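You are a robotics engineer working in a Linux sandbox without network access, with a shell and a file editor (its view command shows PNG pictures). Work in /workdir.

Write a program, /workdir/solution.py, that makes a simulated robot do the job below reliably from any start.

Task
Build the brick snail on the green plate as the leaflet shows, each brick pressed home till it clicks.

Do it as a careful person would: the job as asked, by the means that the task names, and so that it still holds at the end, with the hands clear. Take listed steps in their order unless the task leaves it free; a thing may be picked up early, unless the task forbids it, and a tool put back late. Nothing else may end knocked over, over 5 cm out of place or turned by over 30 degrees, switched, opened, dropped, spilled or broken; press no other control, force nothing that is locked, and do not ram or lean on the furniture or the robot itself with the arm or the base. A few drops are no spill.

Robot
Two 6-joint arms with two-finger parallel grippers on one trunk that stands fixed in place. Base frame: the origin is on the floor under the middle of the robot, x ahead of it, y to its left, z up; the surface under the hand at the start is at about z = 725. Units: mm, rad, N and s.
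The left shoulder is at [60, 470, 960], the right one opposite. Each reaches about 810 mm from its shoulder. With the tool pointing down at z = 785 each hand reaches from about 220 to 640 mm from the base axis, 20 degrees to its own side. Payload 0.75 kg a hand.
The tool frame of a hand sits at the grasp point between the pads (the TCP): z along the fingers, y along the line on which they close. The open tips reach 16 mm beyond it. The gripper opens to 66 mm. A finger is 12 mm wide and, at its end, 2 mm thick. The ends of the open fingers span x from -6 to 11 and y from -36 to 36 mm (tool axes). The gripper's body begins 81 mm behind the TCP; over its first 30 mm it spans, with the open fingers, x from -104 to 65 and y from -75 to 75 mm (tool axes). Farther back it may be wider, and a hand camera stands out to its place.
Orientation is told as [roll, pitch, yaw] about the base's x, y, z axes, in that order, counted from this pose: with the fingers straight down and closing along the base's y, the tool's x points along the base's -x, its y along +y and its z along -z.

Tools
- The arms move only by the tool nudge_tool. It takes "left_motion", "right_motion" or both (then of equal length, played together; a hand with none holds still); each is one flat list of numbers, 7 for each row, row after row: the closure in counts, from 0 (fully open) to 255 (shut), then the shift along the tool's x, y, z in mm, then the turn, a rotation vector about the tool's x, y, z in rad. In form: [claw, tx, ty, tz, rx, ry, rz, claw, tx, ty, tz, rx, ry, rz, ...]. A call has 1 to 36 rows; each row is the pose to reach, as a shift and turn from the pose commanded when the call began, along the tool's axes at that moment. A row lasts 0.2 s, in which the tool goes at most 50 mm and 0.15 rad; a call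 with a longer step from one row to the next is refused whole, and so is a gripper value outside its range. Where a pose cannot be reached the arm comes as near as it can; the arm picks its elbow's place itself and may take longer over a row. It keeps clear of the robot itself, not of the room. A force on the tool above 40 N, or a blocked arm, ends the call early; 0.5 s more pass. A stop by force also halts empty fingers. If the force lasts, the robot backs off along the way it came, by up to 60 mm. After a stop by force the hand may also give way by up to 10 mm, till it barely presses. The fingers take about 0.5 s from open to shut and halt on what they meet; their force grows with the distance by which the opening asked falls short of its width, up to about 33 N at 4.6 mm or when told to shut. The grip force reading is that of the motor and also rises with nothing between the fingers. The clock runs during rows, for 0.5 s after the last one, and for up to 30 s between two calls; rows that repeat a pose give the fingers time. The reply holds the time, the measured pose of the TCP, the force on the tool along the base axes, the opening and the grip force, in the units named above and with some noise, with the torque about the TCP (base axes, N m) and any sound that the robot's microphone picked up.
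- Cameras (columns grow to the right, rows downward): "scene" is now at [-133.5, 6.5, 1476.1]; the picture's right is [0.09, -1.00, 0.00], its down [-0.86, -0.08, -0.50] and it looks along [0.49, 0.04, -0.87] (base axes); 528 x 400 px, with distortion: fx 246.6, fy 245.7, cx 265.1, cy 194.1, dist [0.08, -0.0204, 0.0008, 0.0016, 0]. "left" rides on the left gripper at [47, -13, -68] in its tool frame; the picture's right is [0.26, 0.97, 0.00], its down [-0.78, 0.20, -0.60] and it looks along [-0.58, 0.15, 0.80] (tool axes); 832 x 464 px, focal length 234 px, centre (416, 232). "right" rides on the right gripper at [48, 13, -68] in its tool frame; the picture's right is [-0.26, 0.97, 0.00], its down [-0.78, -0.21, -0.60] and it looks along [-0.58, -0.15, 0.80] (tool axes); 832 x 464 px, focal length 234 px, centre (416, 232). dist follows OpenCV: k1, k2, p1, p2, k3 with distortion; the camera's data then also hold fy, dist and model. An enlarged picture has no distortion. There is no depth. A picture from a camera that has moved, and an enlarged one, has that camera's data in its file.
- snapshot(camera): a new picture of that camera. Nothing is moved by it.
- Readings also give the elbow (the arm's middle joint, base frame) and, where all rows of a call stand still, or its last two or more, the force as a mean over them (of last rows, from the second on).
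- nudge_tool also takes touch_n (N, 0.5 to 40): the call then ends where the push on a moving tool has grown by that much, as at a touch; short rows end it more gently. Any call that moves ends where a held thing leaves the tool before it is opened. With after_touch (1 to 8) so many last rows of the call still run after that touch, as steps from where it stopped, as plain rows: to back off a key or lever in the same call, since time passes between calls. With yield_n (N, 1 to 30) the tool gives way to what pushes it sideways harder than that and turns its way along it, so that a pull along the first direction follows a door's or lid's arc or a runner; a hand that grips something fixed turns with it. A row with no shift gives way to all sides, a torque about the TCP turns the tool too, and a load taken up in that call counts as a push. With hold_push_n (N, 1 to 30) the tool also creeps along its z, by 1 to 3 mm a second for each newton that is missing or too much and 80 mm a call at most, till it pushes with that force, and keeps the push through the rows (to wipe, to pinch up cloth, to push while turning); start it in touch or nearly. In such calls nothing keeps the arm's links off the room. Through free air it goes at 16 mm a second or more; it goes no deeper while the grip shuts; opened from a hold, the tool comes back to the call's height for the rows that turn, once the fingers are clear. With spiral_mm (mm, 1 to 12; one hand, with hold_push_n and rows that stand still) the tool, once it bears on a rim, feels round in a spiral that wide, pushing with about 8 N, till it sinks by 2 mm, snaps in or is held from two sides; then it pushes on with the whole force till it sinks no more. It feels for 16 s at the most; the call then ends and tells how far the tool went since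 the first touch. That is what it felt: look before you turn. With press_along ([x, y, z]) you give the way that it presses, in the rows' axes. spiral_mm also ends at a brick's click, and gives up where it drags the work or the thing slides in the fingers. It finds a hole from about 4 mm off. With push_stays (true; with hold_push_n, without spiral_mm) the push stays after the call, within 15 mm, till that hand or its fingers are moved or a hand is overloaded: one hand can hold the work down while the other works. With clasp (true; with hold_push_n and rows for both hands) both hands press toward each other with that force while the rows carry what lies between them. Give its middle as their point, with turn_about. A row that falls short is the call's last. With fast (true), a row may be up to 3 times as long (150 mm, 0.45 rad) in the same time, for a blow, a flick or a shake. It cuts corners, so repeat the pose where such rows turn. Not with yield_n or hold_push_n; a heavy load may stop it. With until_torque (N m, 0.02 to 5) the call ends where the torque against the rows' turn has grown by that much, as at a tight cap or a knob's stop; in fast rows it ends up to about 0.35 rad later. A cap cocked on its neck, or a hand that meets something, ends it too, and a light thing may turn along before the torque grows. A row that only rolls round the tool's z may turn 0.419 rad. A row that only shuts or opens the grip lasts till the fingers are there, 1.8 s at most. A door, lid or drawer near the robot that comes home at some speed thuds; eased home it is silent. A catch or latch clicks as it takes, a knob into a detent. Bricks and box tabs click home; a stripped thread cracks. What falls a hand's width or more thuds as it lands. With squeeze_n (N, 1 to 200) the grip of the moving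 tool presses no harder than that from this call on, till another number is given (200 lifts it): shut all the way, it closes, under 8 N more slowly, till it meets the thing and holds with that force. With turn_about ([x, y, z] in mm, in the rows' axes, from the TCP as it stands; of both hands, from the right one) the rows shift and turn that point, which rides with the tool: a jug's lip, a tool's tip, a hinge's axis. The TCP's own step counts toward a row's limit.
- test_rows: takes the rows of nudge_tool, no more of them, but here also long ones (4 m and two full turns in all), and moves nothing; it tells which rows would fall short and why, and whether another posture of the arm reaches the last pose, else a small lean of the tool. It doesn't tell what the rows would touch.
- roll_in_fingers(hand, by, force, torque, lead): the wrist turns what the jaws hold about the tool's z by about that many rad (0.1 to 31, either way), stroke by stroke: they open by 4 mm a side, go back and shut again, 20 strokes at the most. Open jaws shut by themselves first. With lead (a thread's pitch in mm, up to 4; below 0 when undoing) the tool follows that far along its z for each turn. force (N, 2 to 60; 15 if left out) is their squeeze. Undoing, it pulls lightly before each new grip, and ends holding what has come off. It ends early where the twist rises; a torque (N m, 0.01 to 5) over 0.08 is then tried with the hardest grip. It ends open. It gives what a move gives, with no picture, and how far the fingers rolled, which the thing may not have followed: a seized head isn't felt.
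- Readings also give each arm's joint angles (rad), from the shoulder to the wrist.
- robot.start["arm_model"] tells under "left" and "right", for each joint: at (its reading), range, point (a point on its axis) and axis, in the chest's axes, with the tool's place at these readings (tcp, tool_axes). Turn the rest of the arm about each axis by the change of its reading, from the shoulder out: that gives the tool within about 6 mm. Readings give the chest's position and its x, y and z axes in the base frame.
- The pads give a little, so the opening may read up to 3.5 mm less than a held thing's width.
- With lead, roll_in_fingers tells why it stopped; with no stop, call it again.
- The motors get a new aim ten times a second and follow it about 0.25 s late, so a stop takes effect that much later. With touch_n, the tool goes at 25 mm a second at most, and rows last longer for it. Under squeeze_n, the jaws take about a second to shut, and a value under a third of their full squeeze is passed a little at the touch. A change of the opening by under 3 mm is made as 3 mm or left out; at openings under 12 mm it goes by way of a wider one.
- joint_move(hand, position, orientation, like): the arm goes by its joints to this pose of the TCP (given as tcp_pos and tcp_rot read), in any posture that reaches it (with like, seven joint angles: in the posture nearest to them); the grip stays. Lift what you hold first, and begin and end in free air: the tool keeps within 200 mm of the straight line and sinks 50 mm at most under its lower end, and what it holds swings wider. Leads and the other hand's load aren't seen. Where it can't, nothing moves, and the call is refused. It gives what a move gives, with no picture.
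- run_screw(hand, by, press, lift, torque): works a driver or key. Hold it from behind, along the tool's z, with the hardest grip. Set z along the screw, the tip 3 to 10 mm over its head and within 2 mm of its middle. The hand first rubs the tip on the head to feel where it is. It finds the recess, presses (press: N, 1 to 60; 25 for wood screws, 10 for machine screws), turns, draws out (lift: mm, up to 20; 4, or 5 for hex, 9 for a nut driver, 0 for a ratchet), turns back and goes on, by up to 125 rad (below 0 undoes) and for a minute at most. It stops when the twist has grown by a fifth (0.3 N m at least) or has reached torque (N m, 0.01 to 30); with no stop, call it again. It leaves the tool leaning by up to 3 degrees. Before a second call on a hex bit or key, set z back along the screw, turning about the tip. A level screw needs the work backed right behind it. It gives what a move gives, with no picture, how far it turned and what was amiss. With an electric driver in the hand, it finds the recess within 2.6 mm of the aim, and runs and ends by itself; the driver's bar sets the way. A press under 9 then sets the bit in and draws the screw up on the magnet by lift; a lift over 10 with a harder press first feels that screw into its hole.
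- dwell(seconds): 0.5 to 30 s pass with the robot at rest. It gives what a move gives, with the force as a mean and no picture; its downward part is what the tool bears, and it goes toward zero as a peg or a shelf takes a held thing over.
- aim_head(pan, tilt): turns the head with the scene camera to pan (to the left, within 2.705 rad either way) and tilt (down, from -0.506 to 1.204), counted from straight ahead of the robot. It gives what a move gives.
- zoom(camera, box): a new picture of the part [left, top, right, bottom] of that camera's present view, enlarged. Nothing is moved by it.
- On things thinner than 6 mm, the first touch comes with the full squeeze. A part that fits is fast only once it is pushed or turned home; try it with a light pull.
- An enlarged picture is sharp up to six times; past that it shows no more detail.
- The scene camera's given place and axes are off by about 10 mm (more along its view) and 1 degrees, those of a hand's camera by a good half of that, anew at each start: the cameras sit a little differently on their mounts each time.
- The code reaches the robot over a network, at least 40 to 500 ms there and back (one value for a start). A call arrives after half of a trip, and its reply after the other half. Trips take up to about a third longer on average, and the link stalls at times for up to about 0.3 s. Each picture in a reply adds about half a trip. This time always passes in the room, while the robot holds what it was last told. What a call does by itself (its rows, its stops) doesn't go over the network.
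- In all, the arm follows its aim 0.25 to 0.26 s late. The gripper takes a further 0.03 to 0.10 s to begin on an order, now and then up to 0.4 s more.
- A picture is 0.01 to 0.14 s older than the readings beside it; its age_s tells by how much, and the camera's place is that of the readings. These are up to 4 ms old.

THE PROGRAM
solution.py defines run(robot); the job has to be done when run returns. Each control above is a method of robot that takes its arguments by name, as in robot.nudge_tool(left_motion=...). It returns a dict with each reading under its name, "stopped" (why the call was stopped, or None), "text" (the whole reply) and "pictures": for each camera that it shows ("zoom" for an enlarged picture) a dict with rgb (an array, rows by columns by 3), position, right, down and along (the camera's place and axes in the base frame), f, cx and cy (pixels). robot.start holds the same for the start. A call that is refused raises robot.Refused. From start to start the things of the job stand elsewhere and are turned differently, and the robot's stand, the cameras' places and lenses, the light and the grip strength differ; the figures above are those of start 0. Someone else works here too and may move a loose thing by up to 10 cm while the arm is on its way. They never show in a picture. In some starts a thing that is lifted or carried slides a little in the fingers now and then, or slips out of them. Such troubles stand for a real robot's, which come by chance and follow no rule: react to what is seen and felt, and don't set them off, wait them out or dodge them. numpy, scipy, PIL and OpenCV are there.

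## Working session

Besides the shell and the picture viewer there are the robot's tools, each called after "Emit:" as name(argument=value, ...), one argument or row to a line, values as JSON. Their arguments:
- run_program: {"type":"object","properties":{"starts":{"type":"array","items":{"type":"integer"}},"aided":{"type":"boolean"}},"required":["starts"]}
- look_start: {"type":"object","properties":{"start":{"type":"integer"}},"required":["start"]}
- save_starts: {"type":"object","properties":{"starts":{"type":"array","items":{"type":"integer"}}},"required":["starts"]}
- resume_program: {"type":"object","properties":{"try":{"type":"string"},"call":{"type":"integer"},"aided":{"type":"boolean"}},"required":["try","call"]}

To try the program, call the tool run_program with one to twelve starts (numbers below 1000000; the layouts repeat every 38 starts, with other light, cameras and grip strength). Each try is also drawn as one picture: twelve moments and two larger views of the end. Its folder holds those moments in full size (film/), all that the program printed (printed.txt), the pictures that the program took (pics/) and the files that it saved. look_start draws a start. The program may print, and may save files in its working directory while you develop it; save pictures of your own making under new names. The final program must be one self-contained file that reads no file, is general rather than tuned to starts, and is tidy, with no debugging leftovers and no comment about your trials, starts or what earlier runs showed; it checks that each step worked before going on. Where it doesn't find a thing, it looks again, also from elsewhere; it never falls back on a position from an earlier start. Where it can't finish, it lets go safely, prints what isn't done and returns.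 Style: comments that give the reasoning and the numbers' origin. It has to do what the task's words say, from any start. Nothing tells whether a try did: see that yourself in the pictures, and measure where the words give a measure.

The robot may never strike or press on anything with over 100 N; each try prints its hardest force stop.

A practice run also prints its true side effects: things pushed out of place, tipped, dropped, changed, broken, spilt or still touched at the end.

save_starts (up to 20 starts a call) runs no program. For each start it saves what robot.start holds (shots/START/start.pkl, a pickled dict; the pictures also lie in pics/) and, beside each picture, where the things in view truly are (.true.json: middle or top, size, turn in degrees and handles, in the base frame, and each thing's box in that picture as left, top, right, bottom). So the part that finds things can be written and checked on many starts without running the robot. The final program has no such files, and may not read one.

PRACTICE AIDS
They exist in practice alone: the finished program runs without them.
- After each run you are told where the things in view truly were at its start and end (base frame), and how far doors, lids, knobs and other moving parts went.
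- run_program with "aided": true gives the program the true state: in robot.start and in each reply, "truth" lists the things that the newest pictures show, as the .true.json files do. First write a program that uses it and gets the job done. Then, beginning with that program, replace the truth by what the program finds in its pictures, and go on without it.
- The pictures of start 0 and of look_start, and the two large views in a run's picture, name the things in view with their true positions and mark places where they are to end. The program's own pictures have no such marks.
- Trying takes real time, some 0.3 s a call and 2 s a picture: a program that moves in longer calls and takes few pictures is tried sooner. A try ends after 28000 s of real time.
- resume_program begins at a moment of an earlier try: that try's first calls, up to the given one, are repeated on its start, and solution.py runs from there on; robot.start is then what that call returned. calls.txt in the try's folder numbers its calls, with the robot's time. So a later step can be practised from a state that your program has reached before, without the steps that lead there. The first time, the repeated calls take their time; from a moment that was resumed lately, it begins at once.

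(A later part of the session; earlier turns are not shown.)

Emit:
run_program(
  starts=[0,2,4,6,8,10,12,14],
  aided=true,
)

```text
start 0: the program ran to its end; ended at 1032 s after 735 calls; force stops 0; side effects: none; picture: runs/017_start0/film.png
truly, at the start (base frame, mm): green base plate middle [343.0, -115.0, 730.0], turned -167.0 degrees; yellow two-by-four brick middle [226.0, -302.0, 742.0], turned -80.0 degrees; yellow two-by-four brick middle [267.0, 310.0, 737.0], turned 5.0 degrees; red two-by-four brick middle [356.0, 299.0, 737.0], turned 178.0 degrees; orange two-by-two sloped brick middle [291.0, -343.0, 742.0], turned -83.0 degrees; orange two-by-two sloped brick middle [402.0, 117.0, 742.0], turned -90.0 degrees; red two-by-two building tile middle [285.0, -277.0, 733.0], turned -82.0 degrees; yellow two-by-two brick middle [334.0, 114.0, 742.0], turned 96.0 degrees; yellow two-by-two brick middle [235.0, -381.0, 742.0], turned 97.0 degrees; black round brick middle [382.0, 206.0, 742.0], turned -92.0 degrees; black round brick middle [417.0, 202.0, 742.0], turned 36.0 degrees; white brick tray middle [345.0, 147.0, 732.0], turned -88.0 degrees; grey brick tray middle [300.0, -315.0, 732.0], turned -83.0 degrees; brick snail leaflet middle [707.0, -209.0, 858.0], turned -86.0 degrees
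truly, at the end (base frame, mm): green base plate middle [335.0, -123.0, 730.0], turned -166.0 degrees; yellow two-by-four brick middle [366.0, -115.0, 743.0], turned 14.0 degrees; yellow two-by-four brick middle [304.0, -131.0, 743.0], turned 14.0 degrees; red two-by-four brick middle [320.0, -127.0, 762.0], turned -165.0 degrees; orange two-by-two sloped brick middle [304.0, -131.0, 782.0], turned -166.0 degrees; orange two-by-two sloped brick middle [397.0, -136.0, 746.0], turned 104.0 degrees; red two-by-two building tile middle [285.0, -277.0, 733.0], turned -82.0 degrees; yellow two-by-two brick middle [334.0, 114.0, 742.0], turned 96.0 degrees; yellow two-by-two brick middle [235.0, -381.0, 742.0], turned 97.0 degrees; black round brick middle [382.0, 206.0, 742.0], turned -92.0 degrees; black round brick middle [417.0, 202.0, 742.0], turned 36.0 degrees; grey brick tray middle [300.0, -315.0, 732.0], turned -83.0 degrees; white brick tray middle [345.0, 147.0, 732.0], turned -88.0 degrees
e slope, red tile, yellow square, yellow square, black round, black round
[734 1032s] END real 1549 WRONG [('orange', 0, 0), ('red two-by-two', -16, 0), ('yellow two-by-two', 48, 0), ('yellow two-by-two', 48, 0), ('black', 56, -8), ('black', 56, 8)]
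                                                                                                                                                                                                                                                                                                                                                                                                                                                                                                                                                                                                                                                                                                                                                                                                                                                                                                                                                                                                                                                                                                                                                                                                                                                                                                                                                                                                                                                                                                                                                                                                                                                                                                                                                                                                                                                                                                                                                                                                                                                                                                                                                                                    WRONG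 [('orange', 0, 0), ('red two-by-two', -16, 0), ('yellow two-by-two', 48, 0), ('yellow two-by-two', 48, 0), ('black', 56, -8), ('black', 56, 8)]

start 2: the program ran to its end; ended at 1349 s after 625 calls; force stops 0; side effects: none; picture: runs/017_start2/film.png
truly, at the start (base frame, mm): green base plate middle [446.0, 74.0, 730.0], turned 174.0 degrees; yellow two-by-four brick middle [326.0, -139.0, 742.0], turned -86.0 degrees; yellow two-by-four brick middle [417.0, 460.0, 737.0], turned 6.0 degrees; red two-by-four brick middle [316.0, 448.0, 737.0], turned 177.0 degrees; orange two-by-two sloped brick middle [386.0, -188.0, 742.0], turned -89.0 degrees; orange two-by-two sloped brick middle [547.0, 365.0, 737.0], turned 43.0 degrees; red two-by-two building tile middle [388.0, -121.0, 733.0], turned -88.0 degrees; yellow two-by-two brick middle [384.0, 264.0, 742.0], turned 92.0 degrees; yellow two-by-two brick middle [326.0, -219.0, 742.0], turned 91.0 degrees; black round brick middle [478.0, 436.0, 737.0], turned 91.0 degrees; black round brick middle [314.0, 312.0, 742.0], turned -76.0 degrees; grey brick tray middle [398.0, -160.0, 732.0], turned -89.0 degrees; white brick tray middle [397.0, 296.0, 732.0], turned -92.0 degrees
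truly, at the end (base frame, mm): green base plate middle [447.0, 73.0, 730.0], turned 174.0 degrees; yellow two-by-four brick middle [479.0, 70.0, 743.0], turned 174.0 degrees; yellow two-by-four brick middle [400.0, 158.0, 741.0], turned -4.0 degrees; red two-by-four brick middle [316.0, 448.0, 737.0], turned 177.0 degrees; orange two-by-two sloped brick middle [386.0, -188.0, 742.0], turned -89.0 degrees; orange two-by-two sloped brick middle [547.0, 365.0, 737.0], turned 43.0 degrees; red two-by-two building tile middle [388.0, -121.0, 733.0], turned -88.0 degrees; yellow two-by-two brick middle [384.0, 264.0, 742.0], turned 92.0 degrees; yellow two-by-two brick middle [326.0, -219.0, 742.0], turned 91.0 degrees; black round brick middle [478.0, 436.0, 737.0], turned 91.0 degrees; black round brick middle [314.0, 312.0, 742.0], turned -76.0 degrees; white brick tray middle [397.0, 296.0, 732.0], turned -92.0 degrees; grey brick tray middle [398.0, -160.0, 732.0], turned -89.0 degrees
6, 0), ('orange', -32, 0), ('orange', 0, 0), ('red two-by-two', -16, 0), ('yellow two-by-two', 48, 0), ('yellow two-by-two', 48, 0), ('black', 56, -8), ('black', 56, 8)]
                                                                                                                                                                                                                                                                                                                                                                                                                                                                                                                                                                                                                                                                                                                                                                                                                                                                                                                                                                                                                                                                                                                                                                                                                                                                         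                                                                                                                                                                                                                                                                                                                                                                                                                                                                                                                                                                                                                                                                                                                                                                                                                                                                                                           WRONG [('yellow two-by-four', 32, 0), ('red two-by-four', -16, 0), ('orange', -32, 0), ('orange', 0, 0), ('red two-by-two', -16, 0), ('yellow two-by-two', 48, 0), ('yellow two-by-two', 48, 0), ('black', 56, -8), ('black', 56, 8)]

start 4: the program ran to its end; ended at 2429 s after 1355 calls; force stops 0; side effects: none; picture: runs/017_start4/film.png
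truly, at the start (base frame, mm): green base plate middle [319.0, 79.0, 730.0], turned 129.0 degrees; yellow two-by-four brick middle [313.0, -147.0, 742.0], turned -78.0 degrees; yellow two-by-four brick middle [426.0, 356.0, 742.0], turned 66.0 degrees; red two-by-four brick middle [301.0, 488.0, 737.0], turned -79.0 degrees; orange two-by-two sloped brick middle [380.0, -187.0, 742.0], turned -81.0 degrees; orange two-by-two sloped brick middle [549.0, 434.0, 737.0], turned 16.0 degrees; red two-by-two building tile middle [372.0, -121.0, 733.0], turned -80.0 degrees; yellow two-by-two brick middle [389.0, 282.0, 742.0], turned 94.0 degrees; yellow two-by-two brick middle [325.0, -227.0, 742.0], turned 99.0 degrees; black round brick middle [269.0, 346.0, 737.0], turned 42.0 degrees; black round brick middle [424.0, 442.0, 737.0], turned -157.0 degrees; white brick tray middle [400.0, 315.0, 732.0], turned -90.0 degrees; grey brick tray middle [388.0, -159.0, 732.0], turned -81.0 degrees; brick snail leaflet middle [739.0, 117.0, 858.0], turned -70.0 degrees
truly, at the end (base frame, mm): green base plate middle [389.0, 76.0, 730.0], turned 129.0 degrees; yellow two-by-four brick middle [409.0, 51.0, 743.0], turned 129.0 degrees; yellow two-by-four brick middle [413.0, 310.0, 753.0], turned 46.0 degrees; red two-by-four brick middle [301.0, 488.0, 737.0], turned -79.0 degrees; orange two-by-two sloped brick middle [380.0, -187.0, 742.0], turned -81.0 degrees; orange two-by-two sloped brick middle [549.0, 434.0, 737.0], turned 16.0 degrees; red two-by-two building tile middle [372.0, -121.0, 733.0], turned -80.0 degrees; yellow two-by-two brick middle [386.0, 279.0, 742.0], turned 94.0 degrees; yellow two-by-two brick middle [325.0, -227.0, 742.0], turned 99.0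 degrees; black round brick middle [269.0, 346.0, 737.0], turned 42.0 degrees; black round brick middle [424.0, 442.0, 737.0], turned -157.0 degrees; white brick tray middle [400.0, 315.0, 732.0], turned -90.0 degrees; grey brick tray middle [388.0, -159.0, 732.0], turned -81.0 degrees
6, 0), ('orange', -32, 0), ('orange', 0, 0), ('red two-by-two', -16, 0), ('yellow two-by-two', 48, 0), ('yellow two-by-two', 48, 0), ('black', 56, -8), ('black', 56, 8)]
                                                                                                                                                                                                                                                                                                                                                                                                                                                                                                                                                                                                                                                                                                                                                                                                                                                                                                                                                                                                                                                                                                                                                                                                                                                                                                                                                                                                                                                                                                                                                                                                                                                                                                                                                                                                                                                                                                                                                                                                                       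                                                                                                                                                             WRONG [('yellow two-by-four', 32, 0), ('red two-by-four', -16, 0), ('orange', -32, 0), ('orange', 0, 0), ('red two-by-two', -16, 0), ('yellow two-by-two', 48, 0), ('yellow two-by-two', 48, 0), ('black', 56, -8), ('black', 56, 8)]

start 6: the program ran to its end; ended at 980 s after 862 calls; force stops 0; side effects: none; picture: runs/017_start6/film.png
truly, at the start (base frame, mm): green base plate middle [382.0, -72.0, 730.0], turned 87.0 degrees; yellow two-by-four brick middle [309.0, -314.0, 742.0], turned -67.0 degrees; yellow two-by-four brick middle [319.0, 321.0, 737.0], turned 47.0 degrees; red two-by-four brick middle [406.0, 306.0, 737.0], turned 138.0 degrees; orange two-by-two sloped brick middle [382.0, -341.0, 742.0], turned -70.0 degrees; orange two-by-two sloped brick middle [551.0, 183.0, 737.0], turned 50.0 degrees; red two-by-two building tile middle [362.0, -277.0, 733.0], turned -69.0 degrees; yellow two-by-two brick middle [382.0, 118.0, 742.0], turned 97.0 degrees; yellow two-by-two brick middle [335.0, -390.0, 742.0], turned 109.0 degrees; black round brick middle [445.0, 228.0, 742.0], turned -59.0 degrees; black round brick middle [445.0, 182.0, 742.0], turned 131.0 degrees; white brick tray middle [392.0, 151.0, 732.0], turned -87.0 degrees; grey brick tray middle [385.0, -311.0, 732.0], turned -70.0 degrees
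truly, at the end (base frame, mm): green base plate middle [410.0, -43.0, 730.0], turned 86.0 degrees; yellow two-by-four brick middle [469.0, 378.0, 737.0], turned 88.0 degrees; yellow two-by-four brick middle [319.0, 321.0, 737.0], turned 47.0 degrees; red two-by-four brick middle [406.0, 306.0, 737.0], turned 138.0 degrees; orange two-by-two sloped brick middle [382.0, -341.0, 742.0], turned -70.0 degrees; orange two-by-two sloped brick middle [551.0, 183.0, 737.0], turned 50.0 degrees; red two-by-two building tile middle [362.0, -277.0, 733.0], turned -69.0 degrees; yellow two-by-two brick middle [382.0, 118.0, 742.0], turned 97.0 degrees; yellow two-by-two brick middle [335.0, -390.0, 742.0], turned 109.0 degrees; black round brick middle [445.0, 228.0, 742.0], turned -59.0 degrees; black round brick middle [445.0, 182.0, 742.0], turned 131.0 degrees; grey brick tray middle [385.0, -311.0, 732.0], turned -70.0 degrees; white brick tray middle [392.0, 151.0, 732.0], turned -87.0 degrees
nge', 0, 0), ('red two-by-two', -16, 0), ('yellow two-by-two', 48, 0), ('yellow two-by-two', 48, 0), ('black', 56, -8), ('black', 56, 8)]
                                                                                                                                                                                                                                                                                                                                                                                                                                                                                                                                                                                                                                                                                                                                                                                                                                                                                                                                                                                                                                                                                                                                                                                                                                                                                                       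                                                                                                                                                                                                                                                                                                                                                                                                                                                                                                                                                                                                                                                                                                                                                                                                                                                                             WRONG [('yellow two-by-four', -32, 0), ('yellow two-by-four', 32, 0), ('red two-by-four', -16, 0), ('orange', -32, 0), ('orange', 0, 0), ('red two-by-two', -16, 0), ('yellow two-by-two', 48, 0), ('yellow two-by-two', 48, 0), ('black', 56, -8), ('black', 56, 8)]

start 8: the program ran to its end; ended at 481 s after 321 calls; force stops 0; side effects: none; picture: runs/017_start8/film.png
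truly, at the start (base frame, mm): green base plate middle [404.0, -129.0, 730.0], turned -96.0 degrees; yellow two-by-four brick middle [328.0, -343.0, 742.0], turned -87.0 degrees; yellow two-by-four brick middle [480.0, 153.0, 742.0], turned 99.0 degrees; red two-by-four brick middle [405.0, 280.0, 737.0], turned 134.0 degrees; orange two-by-two sloped brick middle [388.0, -392.0, 742.0], turned -90.0 degrees; orange two-by-two sloped brick middle [553.0, 77.0, 737.0], turned 7.0 degrees; red two-by-two building tile middle [390.0, -325.0, 733.0], turned -89.0 degrees; yellow two-by-two brick middle [389.0, 82.0, 742.0], turned 94.0 degrees; yellow two-by-two brick middle [327.0, -423.0, 742.0], turned 90.0 degrees; black round brick middle [273.0, 228.0, 737.0], turned -47.0 degrees; black round brick middle [315.0, 279.0, 737.0], turned 175.0 degrees; grey brick tray middle [400.0, -365.0, 732.0], turned -90.0 degrees; white brick tray middle [400.0, 115.0, 732.0], turned -90.0 degrees
truly, at the end (base frame, mm): green base plate middle [402.0, -130.0, 730.0], turned -96.0 degrees; yellow two-by-four brick middle [399.0, -162.0, 743.0], turned -96.0 degrees; yellow two-by-four brick middle [344.0, -136.0, 742.0], turned 80.0 degrees; red two-by-four brick middle [405.0, 280.0, 737.0], turned 134.0 degrees; orange two-by-two sloped brick middle [388.0, -392.0, 742.0], turned -90.0 degrees; orange two-by-two sloped brick middle [553.0, 77.0, 737.0], turned 7.0 degrees; red two-by-two building tile middle [390.0, -325.0, 733.0], turned -89.0 degrees; yellow two-by-two brick middle [389.0, 82.0, 742.0], turned 94.0 degrees; yellow two-by-two brick middle [327.0, -423.0, 742.0], turned 90.0 degrees; black round brick middle [273.0, 228.0, 737.0], turned -47.0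 degrees; black round brick middle [315.0, 279.0, 737.0], turned 175.0 degrees; grey brick tray middle [400.0, -365.0, 732.0], turned -90.0 degrees
, 0), ('orange', -32, 0), ('orange', 0, 0), ('red two-by-two', -16, 0), ('yellow two-by-two', 48, 0), ('yellow two-by-two', 48, 0), ('black', 56, -8), ('black', 56, 8)]
                                                                                                                                                                                                                                                                                                                                                                                                                                                                                                                                                                                                                                                                                                                                                                                                                                                                                                                                                                                                                                                                                                                                                                                                                                                                                                                                                                                                                                                                                                                                                                                                                                                                                                                                                                                                                                                                                                                                                                                                                                                                                                                                                                   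                 WRONG [('yellow two-by-four', -32, 0), ('red two-by-four', -16, 0), ('orange', -32, 0), ('orange', 0, 0), ('red two-by-two', -16, 0), ('yellow two-by-two', 48, 0), ('yellow two-by-two', 48, 0), ('black', 56, -8), ('black', 56, 8)]

start 10: the program ran to its end; ended at 708 s after 692 calls; force stops 0; side effects: none; picture: runs/017_start10/film.png
truly, at the start (base frame, mm): green base plate middle [354.0, 60.0, 730.0], turned -169.0 degrees; yellow two-by-four brick middle [285.0, -223.0, 742.0], turned -70.0 degrees; yellow two-by-four brick middle [393.0, 314.0, 742.0], turned -87.0 degrees; red two-by-four brick middle [465.0, 410.0, 737.0], turned 97.0 degrees; orange two-by-two sloped brick middle [357.0, -253.0, 742.0], turned -73.0 degrees; orange two-by-two sloped brick middle [475.0, 190.0, 742.0], turned -3.0 degrees; red two-by-two building tile middle [340.0, -188.0, 733.0], turned -72.0 degrees; yellow two-by-two brick middle [389.0, 232.0, 742.0], turned 94.0 degrees; yellow two-by-two brick middle [308.0, -300.0, 742.0], turned 107.0 degrees; black round brick middle [483.0, 313.0, 742.0], turned -50.0 degrees; black round brick middle [338.0, 275.0, 742.0], turned 157.0 degrees; grey brick tray middle [361.0, -224.0, 732.0], turned -73.0 degrees; white brick tray middle [400.0, 265.0, 732.0], turned -90.0 degrees
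truly, at the end (base frame, mm): 
)
[668 675s] PLAN long red left cost 5.1 at [497. 430. 727.] lean [-2. 12.] yaw 10 spot None real 1442
[670 683s]   spy 0.50 [ 1.   4.5 -0.3  0.   0.  -0. ]
[673 686s]   spy 0.46 [-0.1 -0.7 -0.3  0.   0.  -0.1]
After 2 bricks: the held brick can't be made out
Not done: red long, orange slope, orange slope, red tile, yellow square, yellow square, black round, black round
[691 708s] END real 1488

start 12: the program ran to its end; ended at 679 s after 374 calls; force stops 0; side effects: none; picture: runs/017_start12/film.png
truly, at the start (base frame, mm): green base plate middle [452.0, -101.0, 730.0], turned -36.0 degrees; yellow two-by-four brick middle [303.0, -341.0, 742.0], turned -86.0 degrees; yellow two-by-four brick middle [353.0, 270.0, 737.0], turned -40.0 degrees; red two-by-four brick middle [458.0, 260.0, 737.0], turned -3.0 degrees; orange two-by-two sloped brick middle [363.0, -390.0, 742.0], turned -90.0 degrees; orange two-by-two sloped brick middle [461.0, 58.0, 742.0], turned 37.0 degrees; red two-by-two building tile middle [365.0, -323.0, 733.0], turned -88.0 degrees; yellow two-by-two brick middle [389.0, 82.0, 742.0], turned 94.0 degrees; yellow two-by-two brick middle [303.0, -421.0, 742.0], turned 90.0 degrees; black round brick middle [273.0, 121.0, 737.0], turned 72.0 degrees; black round brick middle [289.0, 266.0, 737.0], turned -101.0 degrees; grey brick tray middle [375.0, -363.0, 732.0], turned -90.0 degrees; white brick tray middle [400.0, 115.0, 732.0], turned -90.0 degrees; brick snail leaflet middle [705.0, -145.0, 858.0], turned -97.0 degrees
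truly, at the end (base frame, mm): green base plate middle [449.0, -105.0, 730.0], turned -36.0 degrees; yellow two-by-four brick middle [475.0, -124.0, 743.0], turned -36.0 degrees; yellow two-by-four brick middle [427.0, -94.0, 755.0], turned -40.0 degrees; red two-by-four brick middle [458.0, 260.0, 737.0], turned -3.0 degrees; orange two-by-two sloped brick middle [363.0, -390.0, 742.0], turned -90.0 degrees; orange two-by-two sloped brick middle [461.0, 58.0, 742.0], turned 37.0 degrees; red two-by-two building tile middle [365.0, -323.0, 733.0], turned -88.0 degrees; yellow two-by-two brick middle [389.0, 82.0, 742.0], turned 94.0 degrees; yellow two-by-two brick middle [303.0, -421.0, 742.0], turned 90.0 degrees; black round brick middle [273.0, 121.0, 737.0], turned 72.0 degrees; black round brick middle [289.0, 266.0, 737.0], turned -101.0 degrees; grey brick tray middle [375.0, -363.0, 732.0], turned -90.0 degrees
, 0), ('orange', -32, 0), ('orange', 0, 0), ('red two-by-two', -16, 0), ('yellow two-by-two', 48, 0), ('yellow two-by-two', 48, 0), ('black', 56, -8), ('black', 56, 8)]
                                                                                                                                                                                                                                                                                                                                                                                                                                                                                                                                                                                                                                                                                                                                                                                                                                                                                                                                                                                                                                                                                                                                                                                                                                                                                                                                            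                                                                                                                                                                                                                                                                                                                                                                                                                                                                                                                                                                                                                                                                                                                                                                                                                                        WRONG [('yellow two-by-four', -32, 0), ('red two-by-four', -16, 0), ('orange', -32, 0), ('orange', 0, 0), ('red two-by-two', -16, 0), ('yellow two-by-two', 48, 0), ('yellow two-by-two', 48, 0), ('black', 56, -8), ('black', 56, 8)]

start 14: the program ran to its end; ended at 430 s after 318 calls; force stops 0; side effects: none; picture: runs/017_start14/film.png
truly, at the start (base frame, mm): green base plate middle [377.0, 34.0, 730.0], turned 100.0 degrees; yellow two-by-four brick middle [333.0, -188.0, 742.0], turned -85.0 degrees; yellow two-by-four brick middle [347.0, 289.0, 742.0], turned -57.0 degrees; red two-by-four brick middle [475.0, 283.0, 742.0], turned 111.0 degrees; orange two-by-two sloped brick middle [394.0, -236.0, 742.0], turned -88.0 degrees; orange two-by-two sloped brick middle [627.0, 295.0, 737.0], turned 134.0 degrees; red two-by-two building tile middle [395.0, -169.0, 733.0], turned -87.0 degrees; yellow two-by-two brick middle [383.0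, 214.0, 742.0], turned 95.0 degrees; yellow two-by-two brick middle [335.0, -268.0, 742.0], turned 91.0 degrees; black round brick middle [275.0, 443.0, 737.0], turned -135.0 degrees; black round brick middle [384.0, 381.0, 737.0], turned -38.0 degrees; grey brick tray middle [406.0, -208.0, 732.0], turned -88.0 degrees; white brick tray middle [394.0, 247.0, 732.0], turned -89.0 degrees; brick snail leaflet middle [740.0, -56.0, 858.0], turned -110.0 degrees
truly, at the end (base frame, mm): green base plate middle [470.0, 30.0, 730.0], turned 99.0 degrees; yellow two-by-four brick middle [410.0, 53.0, 742.0], turned 99.0 degrees; yellow two-by-four brick middle [474.0, -2.0, 743.0], turned -81.0 degrees; red two-by-four brick middle [475.0, 283.0, 742.0], turned 111.0 degrees; orange two-by-two sloped brick middle [394.0, -236.0, 742.0], turned -88.0 degrees; orange two-by-two sloped brick middle [627.0, 295.0, 737.0], turned 134.0 degrees; red two-by-two building tile middle [395.0, -169.0, 733.0], turned -87.0 degrees; yellow two-by-two brick middle [383.0, 214.0, 742.0], turned 95.0 degrees; yellow two-by-two brick middle [335.0, -268.0, 742.0], turned 91.0 degrees; black round brick middle [275.0, 443.0, 737.0], turned -135.0 degrees; black round brick middle [384.0, 381.0, 737.0], turned -38.0 degrees; white brick tray middle [394.0, 247.0, 732.0], turned -89.0 degrees; grey brick tray middle [406.0, -208.0, 732.0], turned -88.0 degrees
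6, 0), ('orange', -32, 0), ('orange', 0, 0), ('red two-by-two', -16, 0), ('yellow two-by-two', 48, 0), ('yellow two-by-two', 48, 0), ('black', 56, -8), ('black', 56, 8)]
                                                                                                                                                                                                                                                                                                                                                                                                                                                                                                                                                                                                                                                                                                                                                                                                                                                                                                                                                                                                                                                                                                                                                                                                                                                                                                                                                                                                                                                                                                                                                                                                                                                                                                                                                                                                                                                                                                                                                                                                                                                                                                                                                                                    WRONG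 [('yellow two-by-four', 32, 0), ('red two-by-four', -16, 0), ('orange', -32, 0), ('orange', 0, 0), ('red two-by-two', -16, 0), ('yellow two-by-two', 48, 0), ('yellow two-by-two', 48, 0), ('black', 56, -8), ('black', 56, 8)]
```

```bash
cd /workdir/runs; for d in 017_start{0,2,4,6,8,10,12,14}; do echo "== $d"; grep -E "DROP|^After|LIE|RESUME|Not done|BUILT|Error|thud" $d/printed.txt | cut -c1-170 | awk '{k=$0; sub(/^\[[^]]*\] /,"",k); if(k!=p) print; p=k}' | head -24; done
```

```text
== 017_start0
[61 82s] DROP land long [ 319. -138.  787.] row 2 of 3
After 0 bricks: the brick has left the fingers
[75 98s] LIE [('yellow two-by-four', [226, -302, 742], 0), ('yellow two-by-four', [311, -125, 747], 0), ('yellow two-by-two ', [334, 114, 742], 0), ('yellow two-by-two ',
[75 98s] RESUME Step(kind='long', colour='yellow', x=-32, y=0, layer=0, turn=0)
[126 156s] BUILT 1 home 1
After 1 bricks: the held brick can't be made out
[184 202s] LIE [('yellow two-by-four', [490, -299, 737], 0), ('yellow two-by-four', [311, -126, 743], 0), ('yellow two-by-two ', [334, 114, 742], 0), ('yellow two-by-two 
[184 202s] RESUME Step(kind='long', colour='yellow', x=32, y=0, layer=0, turn=0)
[195 222s] DROP carry long [ 444. -250.  815.] row 3 of 14
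After 1 bricks: the brick has left the fingers
[205 234s] LIE [('yellow two-by-four', [455, -273, 737], 0), ('yellow two-by-four', [311, -126, 743], 0), ('yellow two-by-two ', [334, 114, 742], 0), ('yellow two-by-two 
[205 234s] RESUME Step(kind='long', colour='yellow', x=32, y=0, layer=0, turn=0)
[260 290s] BUILT 2 home 2
[333 380s] BUILT 3 home 3
[348 396s] DROP carry slope [ 290. -244.  827.] row 5 of 13
After 3 bricks: the brick has left the fingers
[362 413s] LIE [('orange two-by-two ', [289, -268, 748], 1), ('orange two-by-two ', [402, 117, 742], 0)]
[362 413s] RESUME Step(kind='slope', colour='orange', x=-32, y=0, layer=2, turn=3.141592653589793)
[401 456s] BUILT 4 home 4
[443 510s] DROP land slope [ 352. -124.  827.] row 3 of 4
After 4 bricks: the brick has left the fingers
[457 527s] LIE [('orange two-by-two ', [304, -131, 782], 0), ('orange two-by-two ', [397, -136, 746], 169)]
[457 527s] RESUME Step(kind='slope', colour='orange', x=0, y=0, layer=2, turn=0)
After 4 bricks: none is to be had
== 017_start2
[34 64s] DROP carry long [393.  71. 798.] row 10 of 12
After 0 bricks: the brick has left the fingers
[44 79s] LIE [('yellow two-by-four', [326, -139, 742], 0), ('yellow two-by-four', [400, 158, 741], 90), ('yellow two-by-two ', [384, 264, 742], 0), ('yellow two-by-two ',
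[44 79s] RESUME Step(kind='long', colour='yellow', x=-32, y=0, layer=0, turn=0)
[122 198s] BUILT 1 home 1
After 1 bricks: none is to be had
[217 408s] LIE [('yellow two-by-four', [479, 70, 743], 0), ('yellow two-by-four', [400, 158, 741], 90), ('yellow two-by-two ', [384, 264, 742], 0), ('yellow two-by-two ',
[217 408s] RESUME Step(kind='long', colour='yellow', x=32, y=0, layer=0, turn=0)
After 1 bricks: none is to be had
[316 633s] LIE [('yellow two-by-four', [479, 70, 743], 0), ('yellow two-by-four', [400, 158, 741], 90), ('yellow two-by-two ', [384, 264, 742], 0), ('yellow two-by-two ',
[316 633s] RESUME Step(kind='long', colour='yellow', x=32, y=0, layer=0, turn=0)
After 1 bricks: none is to be had
[419 864s] LIE [('yellow two-by-four', [479, 70, 743], 0), ('yellow two-by-four', [400, 158, 741], 90), ('yellow two-by-two ', [384, 264, 742], 0), ('yellow two-by-two ',
[419 864s] RESUME Step(kind='long', colour='yellow', x=32, y=0, layer=0, turn=0)
After 1 bricks: none is to be had
[522 1102s] LIE [('yellow two-by-four', [479, 70, 743], 0), ('yellow two-by-four', [400, 158, 741], 90), ('yellow two-by-two ', [384, 264, 742], 0), ('yellow two-by-two '
[522 1102s] RESUME Step(kind='long', colour='yellow', x=32, y=0, layer=0, turn=0)
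After 1 bricks: none is to be had
Not done: yellow long, red long, orange slope, orange slope, red tile, yellow square, yellow square, black round, black round
== 017_start4
[35 51s] DROP carry long [403. 287. 816.] row 4 of 18
After 0 bricks: the brick has left the fingers
[45 64s] LIE [('yellow two-by-four', [313, -147, 742], 0), ('yellow two-by-four', [413, 310, 753], 23), ('yellow two-by-two ', [386, 279, 742], 0), ('yellow two-by-two ',
[45 64s] RESUME Step(kind='long', colour='yellow', x=-32, y=0, layer=0, turn=0)
After 0 bricks: the hand doesn't get to the brick
[70 98s] LIE [('yellow two-by-four', [313, -147, 742], 0), ('yellow two-by-four', [413, 310, 753], 23), ('yellow two-by-two ', [386, 279, 742], 0), ('yellow two-by-two ',
[70 98s] RESUME Step(kind='long', colour='yellow', x=-32, y=0, layer=0, turn=0)
[138 179s] BUILT 1 home 1
After 1 bricks: it doesn't get to the plate
[379 618s] LIE [('yellow two-by-four', [409, 51, 743], 0), ('yellow two-by-four', [413, 310, 753], 23), ('yellow two-by-two ', [386, 279, 742], 0), ('yellow two-by-two ',
[379 618s] RESUME Step(kind='long', colour='yellow', x=32, y=0, layer=0, turn=0)
After 1 bricks: it doesn't get to the plate
[624 1068s] LIE [('yellow two-by-four', [409, 51, 743], 0), ('yellow two-by-four', [413, 310, 753], 23), ('yellow two-by-two ', [386, 279, 742], 0), ('yellow two-by-two '
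[624 1068s] RESUME Step(kind='long', colour='yellow', x=32, y=0, layer=0, turn=0)
After 1 bricks: it doesn't get to the plate
[869 1523s] LIE [('yellow two-by-four', [409, 51, 743], 0), ('yellow two-by-four', [413, 310, 753], 23), ('yellow two-by-two ', [386, 279, 742], 0), ('yellow two-by-two '
[869 1523s] RESUME Step(kind='long', colour='yellow', x=32, y=0, layer=0, turn=0)
After 1 bricks: it doesn't get to the plate
[1114 1976s] LIE [('yellow two-by-four', [409, 51, 743], 0), ('yellow two-by-four', [413, 310, 753], 23), ('yellow two-by-two ', [386, 279, 742], 0), ('yellow two-by-two 
[1114 1976s] RESUME Step(kind='long', colour='yellow', x=32, y=0, layer=0, turn=0)
After 1 bricks: it doesn't get to the plate
Not done: yellow long, red long, orange slope, orange slope, red tile, yellow square, yellow square, black round, black round
== 017_start6
[35 58s] DROP carry long [ 369. -136.  796.] row 5 of 8
After 0 bricks: the brick has left the fingers
[45 72s] LIE [('yellow two-by-four', [375, -175, 738], 177), ('yellow two-by-four', [319, 321, 737], 0), ('yellow two-by-two ', [382, 118, 742], 0), ('yellow two-by-two '
[45 72s] RESUME Step(kind='long', colour='yellow', x=-32, y=0, layer=0, turn=0)
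After 0 bricks: the brick doesn't find its studs
[424 470s] LIE [('yellow two-by-four', [503, -127, 737], 179), ('yellow two-by-four', [319, 321, 737], 0), ('yellow two-by-two ', [382, 118, 742], 0), ('yellow two-by-two
[424 470s] RESUME Step(kind='long', colour='yellow', x=-32, y=0, layer=0, turn=0)
After 0 bricks: the brick doesn't find its studs
[806 885s] LIE [('yellow two-by-four', [295, -24, 737], 180), ('yellow two-by-four', [319, 321, 737], 0), ('yellow two-by-two ', [382, 118, 742], 0), ('yellow two-by-two 
[806 885s] RESUME Step(kind='long', colour='yellow', x=-32, y=0, layer=0, turn=0)
After 0 bricks: the held brick can't be made out
[835 929s] LIE [('yellow two-by-four', [533, 329, 737], 180), ('yellow two-by-four', [319, 321, 737], 0), ('yellow two-by-two ', [382, 118, 742], 0), ('yellow two-by-two 
[835 929s] RESUME Step(kind='long', colour='yellow', x=-32, y=0, layer=0, turn=0)
After 0 bricks: the held brick can't be made out
Not done: yellow long, yellow long, red long, orange slope, orange slope, red tile, yellow square, yellow square, black round, black round
== 017_start8
[37 55s] DROP land long [ 384. -155.  787.] row 2 of 3
After 0 bricks: the brick has left the fingers
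[47 66s] LIE [('yellow two-by-four', [392, -164, 747], 0), ('yellow two-by-four', [480, 153, 742], 0), ('yellow two-by-two ', [389, 82, 742], 0), ('yellow two-by-two ', [
[47 66s] RESUME Step(kind='long', colour='yellow', x=-32, y=0, layer=0, turn=0)
[98 119s] BUILT 1 home 1
[136 169s] DROP carry long [ 384. -146.  816.] row 9 of 13
After 1 bricks: the brick has left the fingers
[150 186s] LIE [('yellow two-by-four', [399, -162, 743], 0), ('yellow two-by-four', [344, -136, 742], 22), ('yellow two-by-two ', [389, 82, 742], 0), ('yellow two-by-two 
[150 186s] RESUME Step(kind='long', colour='yellow', x=32, y=0, layer=0, turn=0)
After 1 bricks: none is to be had
[193 265s] LIE [('yellow two-by-four', [399, -162, 743], 0), ('yellow two-by-four', [344, -136, 742], 22), ('yellow two-by-two ', [389, 82, 742], 0), ('yellow two-by-two 
[193 265s] RESUME Step(kind='long', colour='yellow', x=32, y=0, layer=0, turn=0)
After 1 bricks: none is to be had
[240 349s] LIE [('yellow two-by-four', [399, -162, 743], 0), ('yellow two-by-four', [344, -136, 742], 22), ('yellow two-by-two ', [389, 82, 742], 0), ('yellow two-by-two 
[240 349s] RESUME Step(kind='long', colour='yellow', x=32, y=0, layer=0, turn=0)
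After 1 bricks: none is to be had
[295 442s] LIE [('yellow two-by-four', [399, -162, 743], 0), ('yellow two-by-four', [344, -136, 742], 22), ('yellow two-by-two ', [389, 82, 742], 0), ('yellow two-by-two 
[295 442s] RESUME Step(kind='long', colour='yellow', x=32, y=0, layer=0, turn=0)
After 1 bricks: it doesn't get to the plate
Not done: yellow long, red long, orange slope, orange slope, red tile, yellow square, yellow square, black round, black round
== 017_start10
[82 99s] BUILT 1 home 1
[98 122s] DROP carry long [311.  60. 797.] row 14 of 16
After 1 bricks: the brick has left the fingers
[108 136s] LIE [('yellow two-by-four', [313, 29, 747], 0), ('yellow two-by-four', [384, 67, 743], 0), ('yellow two-by-two ', [389, 232, 742], 0), ('yellow two-by-two ', [
[108 136s] RESUME Step(kind='long', colour='yellow', x=32, y=0, layer=0, turn=0)
[149 187s] BUILT 2 home 2
[163 209s] DROP carry long [462. 387. 818.] row 3 of 21
After 2 bricks: the brick has left the fingers
[175 230s] LIE [('red two-by-four br', [466, 410, 768], 0), ('red two-by-two bui', [340, -188, 733], 0)]
[175 230s] RESUME Step(kind='long', colour='red', x=-16, y=0, layer=1, turn=0)
After 2 bricks: the brick doesn't find its studs
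[539 540s] LIE [('red two-by-four br', [486, 103, 737], 180), ('red two-by-two bui', [340, -188, 733], 0)]
[539 540s] RESUME Step(kind='long', colour='red', x=-16, y=0, layer=1, turn=0)
After 2 bricks: the held brick can't be made out
[642 642s] LIE [('red two-by-four br', [377, 429, 737], 180), ('red two-by-two bui', [340, -188, 733], 0)]
[642 642s] RESUME Step(kind='long', colour='red', x=-16, y=0, layer=1, turn=0)
After 2 bricks: the held brick can't be made out
[668 675s] LIE [('red two-by-four br', [480, 430, 737], 179), ('red two-by-two bui', [340, -188, 733], 0)]
[668 675s] RESUME Step(kind='long', colour='red', x=-16, y=0, layer=1, turn=0)
After 2 bricks: the held brick can't be made out
Not done: red long, orange slope, orange slope, red tile, yellow square, yellow square, black round, black round
== 017_start12
[36 63s] DROP land long [ 476. -134.  786.] row 2 of 3
After 0 bricks: the brick has left the fingers
[47 78s] LIE [('yellow two-by-four', [481, -126, 747], 0), ('yellow two-by-four', [353, 270, 737], 0), ('yellow two-by-two ', [389, 82, 742], 0), ('yellow two-by-two ', [
[47 78s] RESUME Step(kind='long', colour='yellow', x=-32, y=0, layer=0, turn=0)
After 0 bricks: the hand doesn't get to the brick
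[66 108s] LIE [('yellow two-by-four', [481, -126, 747], 0), ('yellow two-by-four', [353, 270, 737], 0), ('yellow two-by-two ', [389, 82, 742], 0), ('yellow two-by-two ', 
[66 108s] RESUME Step(kind='long', colour='yellow', x=-32, y=0, layer=0, turn=0)
[144 197s] BUILT 1 home 1
[187 263s] DROP land long [404. -86. 787.] row 3 of 4
After 1 bricks: the brick has left the fingers
[202 285s] LIE [('yellow two-by-four', [475, -124, 743], 0), ('yellow two-by-four', [427, -94, 755], 23), ('yellow two-by-two ', [389, 82, 742], 0), ('yellow two-by-two '
[202 285s] RESUME Step(kind='long', colour='yellow', x=32, y=0, layer=0, turn=0)
After 1 bricks: it doesn't get to the plate
[246 383s] LIE [('yellow two-by-four', [475, -124, 743], 0), ('yellow two-by-four', [427, -94, 755], 23), ('yellow two-by-two ', [389, 82, 742], 0), ('yellow two-by-two '
[246 383s] RESUME Step(kind='long', colour='yellow', x=32, y=0, layer=0, turn=0)
After 1 bricks: it doesn't get to the plate
[290 484s] LIE [('yellow two-by-four', [475, -124, 743], 0), ('yellow two-by-four', [427, -94, 755], 23), ('yellow two-by-two ', [389, 82, 742], 0), ('yellow two-by-two '
[290 484s] RESUME Step(kind='long', colour='yellow', x=32, y=0, layer=0, turn=0)
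After 1 bricks: it doesn't get to the plate
[334 581s] LIE [('yellow two-by-four', [475, -124, 743], 0), ('yellow two-by-four', [427, -94, 755], 23), ('yellow two-by-two ', [389, 82, 742], 0), ('yellow two-by-two '
[334 581s] RESUME Step(kind='long', colour='yellow', x=32, y=0, layer=0, turn=0)
After 1 bricks: it doesn't get to the plate
Not done: yellow long, red long, orange slope, orange slope, red tile, yellow square, yellow square, black round, black round
== 017_start14
[35 55s] DROP land long [387.  10. 787.] row 3 of 4
After 0 bricks: the brick has left the fingers
[45 67s] LIE [('yellow two-by-four', [333, -188, 742], 0), ('yellow two-by-four', [475, 24, 747], 0), ('yellow two-by-two ', [383, 214, 742], 0), ('yellow two-by-two ', [
[45 67s] RESUME Step(kind='long', colour='yellow', x=-32, y=0, layer=0, turn=0)
[119 143s] BUILT 1 home 1
[160 199s] DROP carry long [432.  57. 797.] row 9 of 13
After 1 bricks: the brick has left the fingers
[174 219s] LIE [('yellow two-by-four', [410, 53, 742], 22), ('yellow two-by-four', [474, -2, 743], 0), ('yellow two-by-two ', [383, 214, 742], 0), ('yellow two-by-two ', 
[174 219s] RESUME Step(kind='long', colour='yellow', x=32, y=0, layer=0, turn=0)
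After 1 bricks: it doesn't get to the plate
[211 273s] LIE [('yellow two-by-four', [410, 53, 742], 22), ('yellow two-by-four', [474, -2, 743], 0), ('yellow two-by-two ', [383, 214, 742], 0), ('yellow two-by-two ', 
[211 273s] RESUME Step(kind='long', colour='yellow', x=32, y=0, layer=0, turn=0)
After 1 bricks: it doesn't get to the plate
[248 327s] LIE [('yellow two-by-four', [410, 53, 742], 22), ('yellow two-by-four', [474, -2, 743], 0), ('yellow two-by-two ', [383, 214, 742], 0), ('yellow two-by-two ', 
[248 327s] RESUME Step(kind='long', colour='yellow', x=32, y=0, layer=0, turn=0)
After 1 bricks: it doesn't get to the plate
[285 378s] LIE [('yellow two-by-four', [410, 53, 742], 22), ('yellow two-by-four', [474, -2, 743], 0), ('yellow two-by-two ', [383, 214, 742], 0), ('yellow two-by-two ', 
[285 378s] RESUME Step(kind='long', colour='yellow', x=32, y=0, layer=0, turn=0)
After 1 bricks: it doesn't get to the plate
Not done: yellow long, red long, orange slope, orange slope, red tile, yellow square, yellow square, black round, black round
```

```bash
cd /workdir/runs; awk '/BUILT 1 home/{f=1} f' 017_start0/printed.txt | cut -c1-150 | head -40; echo; grep -n -B9 "hand doesn't get" 017_start12/printed.txt | cut -c1-220; echo; awk '/DROP carry long \[462/{f=1} f' 017_start10/printed.txt | cut -c1-200 | head -14
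```

```text
[126 156s] BUILT 1 home 1
[126 156s] PLAN long yellow right cost 0.7 at [ 320. -127.  729.] lean [ 0. -0.] yaw -170 spot None real 289
[128 158s]   spy 0.39 [19.9  1.5  1.6  0.   0.   1.8]
[130 162s] LOOKED [ 320. -127.  729.] [('loy', 234, -304, 727, 0.47), ('sqy', 338, 114, 725, 0.77), ('sqy', 244, -384, 728, 0.7)]
[130 162s]   fetched False 66.0 0.39 
[130 162s] PLAN none long yellow [('long', 'yellow', [234.0, -304.0, 727.0], 0.47), ('square', 'yellow', [338.0, 114.0, 725.0], 0.77), ('square', 'yel
[132 165s] LOOKED [ 234. -304.  730.] [('sqy', 229, -381, 730, 0.85), ('loy', 220, -301, 730, 0.85), ('sqy', 338, 114, 725, 0.77)]
[133 165s] TEST right hand would fall short: row 4, 5 (row 4: the arm would meet the robot's body; short by 67.0 mm and 0.0 ra
[134 165s] TEST right hand would fall short: row 8, 9, 10, 11, 12 (row 8: joint 6 at its end (1 is at the shoulder); short by 
[135 165s] TEST right hand would fall short: row 4, 5 (row 4: the arm would meet the robot's body; short by 72.0 mm and 0.0 ra
[136 165s] TEST right hand would fall short: row 4, 5 (row 4: the arm would meet the robot's body; short by 62.0 mm and 0.0 ra
[137 165s] TEST right hand would fall short: row 8, 9, 10, 11, 12 (row 8: joint 6 at its end (1 is at the shoulder); short by 
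[138 165s] TEST right hand would fall short: row 8, 9, 10, 11, 12 (row 8: joint 6 at its end (1 is at the shoulder); short by 
[139 165s] TEST right hand would fall short: row 4, 5 (row 4: the arm would meet the robot's body; short by 83.0 mm and 0.0 ra
[140 165s] TEST right hand would fall short: row 4, 5 (row 4: the arm would meet the robot's body; short by 42.0 mm and 0.0 ra
[141 165s] TEST right hand would fall short: row 8, 9, 10, 11, 12 (row 8: joint 6 at its end (1 is at the shoulder); short by 
[142 165s] TEST right hand would fall short: row 8, 9, 10, 11, 12 (row 8: joint 6 at its end (1 is at the shoulder); short by 
[143 165s] TEST right hand would fall short: row 5 (row 5: the arm would meet the robot's body; short by 5.0 mm and 0.0 rad; n
[144 165s] TEST right hand would fall short: row 8, 9, 10, 11, 12 (row 8: joint 6 at its end (1 is at the shoulder); short by 
[145 165s] TEST right hand would fall short: row 4, 5 (row 4: the arm would meet the robot's body; short by 77.0 mm and 0.0 ra
[146 165s] TEST right hand would fall short: row 8, 9, 10, 11, 12 (row 8: joint 6 at its end (1 is at the shoulder); short by 
[147 165s] TEST right hand would fall short: row 4, 5 (row 4: the arm would meet the robot's body; short by 84.0 mm and 0.0 ra
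[148 165s] TEST right hand would fall short: row 4, 5 (row 4: the arm would meet the robot's body; short by 51.0 mm and 0.0 ra
[149 165s] TEST right hand would fall short: row 5 (row 5: the arm would meet the robot's body; short by 15.0 mm and 0.0 rad; 
[150 165s] TEST right hand would fall short: row 8, 9, 10, 11, 12 (row 8: joint 6 at its end (1 is at the shoulder); short by 
[151 165s] TEST right hand would fall short: row 8, 9, 10, 11, 12 (row 8: joint 6 at its end (1 is at the shoulder); short by 
[152 165s] TEST right hand would fall short: row 8, 9, 10, 11, 12 (row 8: joint 6 at its end (1 is at the shoulder); short by 
[153 165s] TEST right hand would fall short: row 4, 5 (row 4: the arm would meet the robot's body; short by 90.0 mm and 0.017 
[154 165s] TEST right hand would fall short: row 5 (row 5: the arm would meet the robot's body; short by 11.0 mm and 0.0 rad; 
[155 165s] PLAN long yellow right cost 17.4 at [ 220. -301.  730.] lean [ 8. 20.] yaw 102 spot None real 314
[157 172s]   spy 0.87 [ 2.3 -4.7  0.8  0.   0.  -0.1]
[160 175s]   spy 0.88 [-0.3 -0.4 -0.1  0.   0.   0. ]
After 1 bricks: the held brick can't be made out
[167 182s] TRUTH at trouble [('left', array([ 302.,  470., 1001.]), 66.0), ('right', array([ 233., -297.,  791.]), 31.9)]
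[184 202s] SURVEY [ 346.4 -118.4  725.     0.     0.    14.9] [('loy', 497, -298, 725, 0.77), ('sqy', 338, 114, 725, 0.77), ('sqy', 244, -384, 727, 0.
[184 202s] LIE [('yellow two-by-four', [490, -299, 737], 0), ('yellow two-by-four', [311, -126, 743], 0), ('yellow two-by-two ', [334, 114, 742], 0), 
[184 202s] RESUME Step(kind='long', colour='yellow', x=32, y=0, layer=0, turn=0)
[184 202s] PLAN long yellow right cost 0.0 at [ 497. -298.  725.] lean [ 0. -0.] yaw 104 spot None real 383
[186 213s]   spy 0.79 [ 3.   8.5 -0.3  0.   0.  -1.2]
[189 215s]   spy 0.78 [-1.1  0.1  0.5  0.   0.  -0.1]

13-[36 63s] DROP land long [ 476. -134.  786.] row 2 of 3
14-After 0 bricks: the brick has left the fingers
15-[37 67s] TRUTH at trouble [('left', array([ 297.,  473., 1002.]), 65.9), ('right', array([ 482., -136.,  788.]), 0.0)]
16-[47 78s] SURVEY [ 458.4 -103.   725.     0.     0.   144.1] [('loy', 357, 267, 725, 0.77), ('loy', 494, -129, 728, 0.78), ('sqy', 315, -429, 728, 0.78), ('sqy', 396, 81, 726, 0.82), ('lor', 460, 256, 725, 0.76), ('tir
17-[47 78s] LIE [('yellow two-by-four', [481, -126, 747], 0), ('yellow two-by-four', [353, 270, 737], 0), ('yellow two-by-two ', [389, 82, 742], 0), ('yellow two-by-two ', [303, -421, 742], 0)]
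18-[47 78s] RESUME Step(kind='long', colour='yellow', x=-32, y=0, layer=0, turn=0)
19-[47 78s] PLAN long yellow right cost 1.2 at [ 494. -129.  728.] lean [ 0. -0.] yaw -36 spot None real 145
20-[49 89s]   spy 0.56 [ 3.1  7.2  2.9  0.   0.  -0.1]
21-[52 92s]   spy 0.84 [ 0.1 -0.3  4.6  0.   0.   0.5]
22:After 0 bricks: the hand doesn't get to the brick

[163 209s] DROP carry long [462. 387. 818.] row 3 of 21
After 2 bricks: the brick has left the fingers
[165 218s] TRUTH at trouble [('left', array([392.,  73., 816.]), 0.0), ('right', array([ 298., -469., 1002.]), 66.0)]
[175 230s] SURVEY [ 365.4   58.3  725.    -0.    -0.  -169.8] [('sqy', 405, 232, 727, 0.83), ('sqy', 320, -304, 727, 0.77), ('loy', 462, 400, 727, 0.26), ('sqy', 310, 280, 728, 0.11), ('lor', 462, 400
[175 230s] LIE [('red two-by-four br', [466, 410, 768], 0), ('red two-by-two bui', [340, -188, 733], 0)]
[175 230s] RESUME Step(kind='long', colour='red', x=-16, y=0, layer=1, turn=0)
[175 230s] PLAN long red left cost 0.0 at [462. 400. 727.] lean [ 0. -0.] yaw -20 spot None real 426
[177 238s]   spy 0.47 [ 3.2 -0.4  1.2  0.   0.   0.5]
[180 240s]   spy 0.52 [ 0.  -0.2  0.   0.   0.   0.2]
[188 249s]   feel 0.49 long [ 1.   0.  -0.  -0.4 -0.3  0.2]
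[188 249s]   fetched True 30.9 0.52 [ 1.   0.  -0.  -0.4 -0.3  0.2]
[191 253s]   feel 0.49 long [ 0.1  0.   0.5 -0.2 -0.2  0.1]
[191 253s]   sight 0.49 0.93 REL [49.8   4.11 43.56 -0.24  0.87  0.26] F 0.7 plate [ 365.2   64.7  725.5   -0.7    0.5 -169.8] H [ 1.1 -0.  24.6]
[191 253s]   slant [-0.12 -0.43]
```

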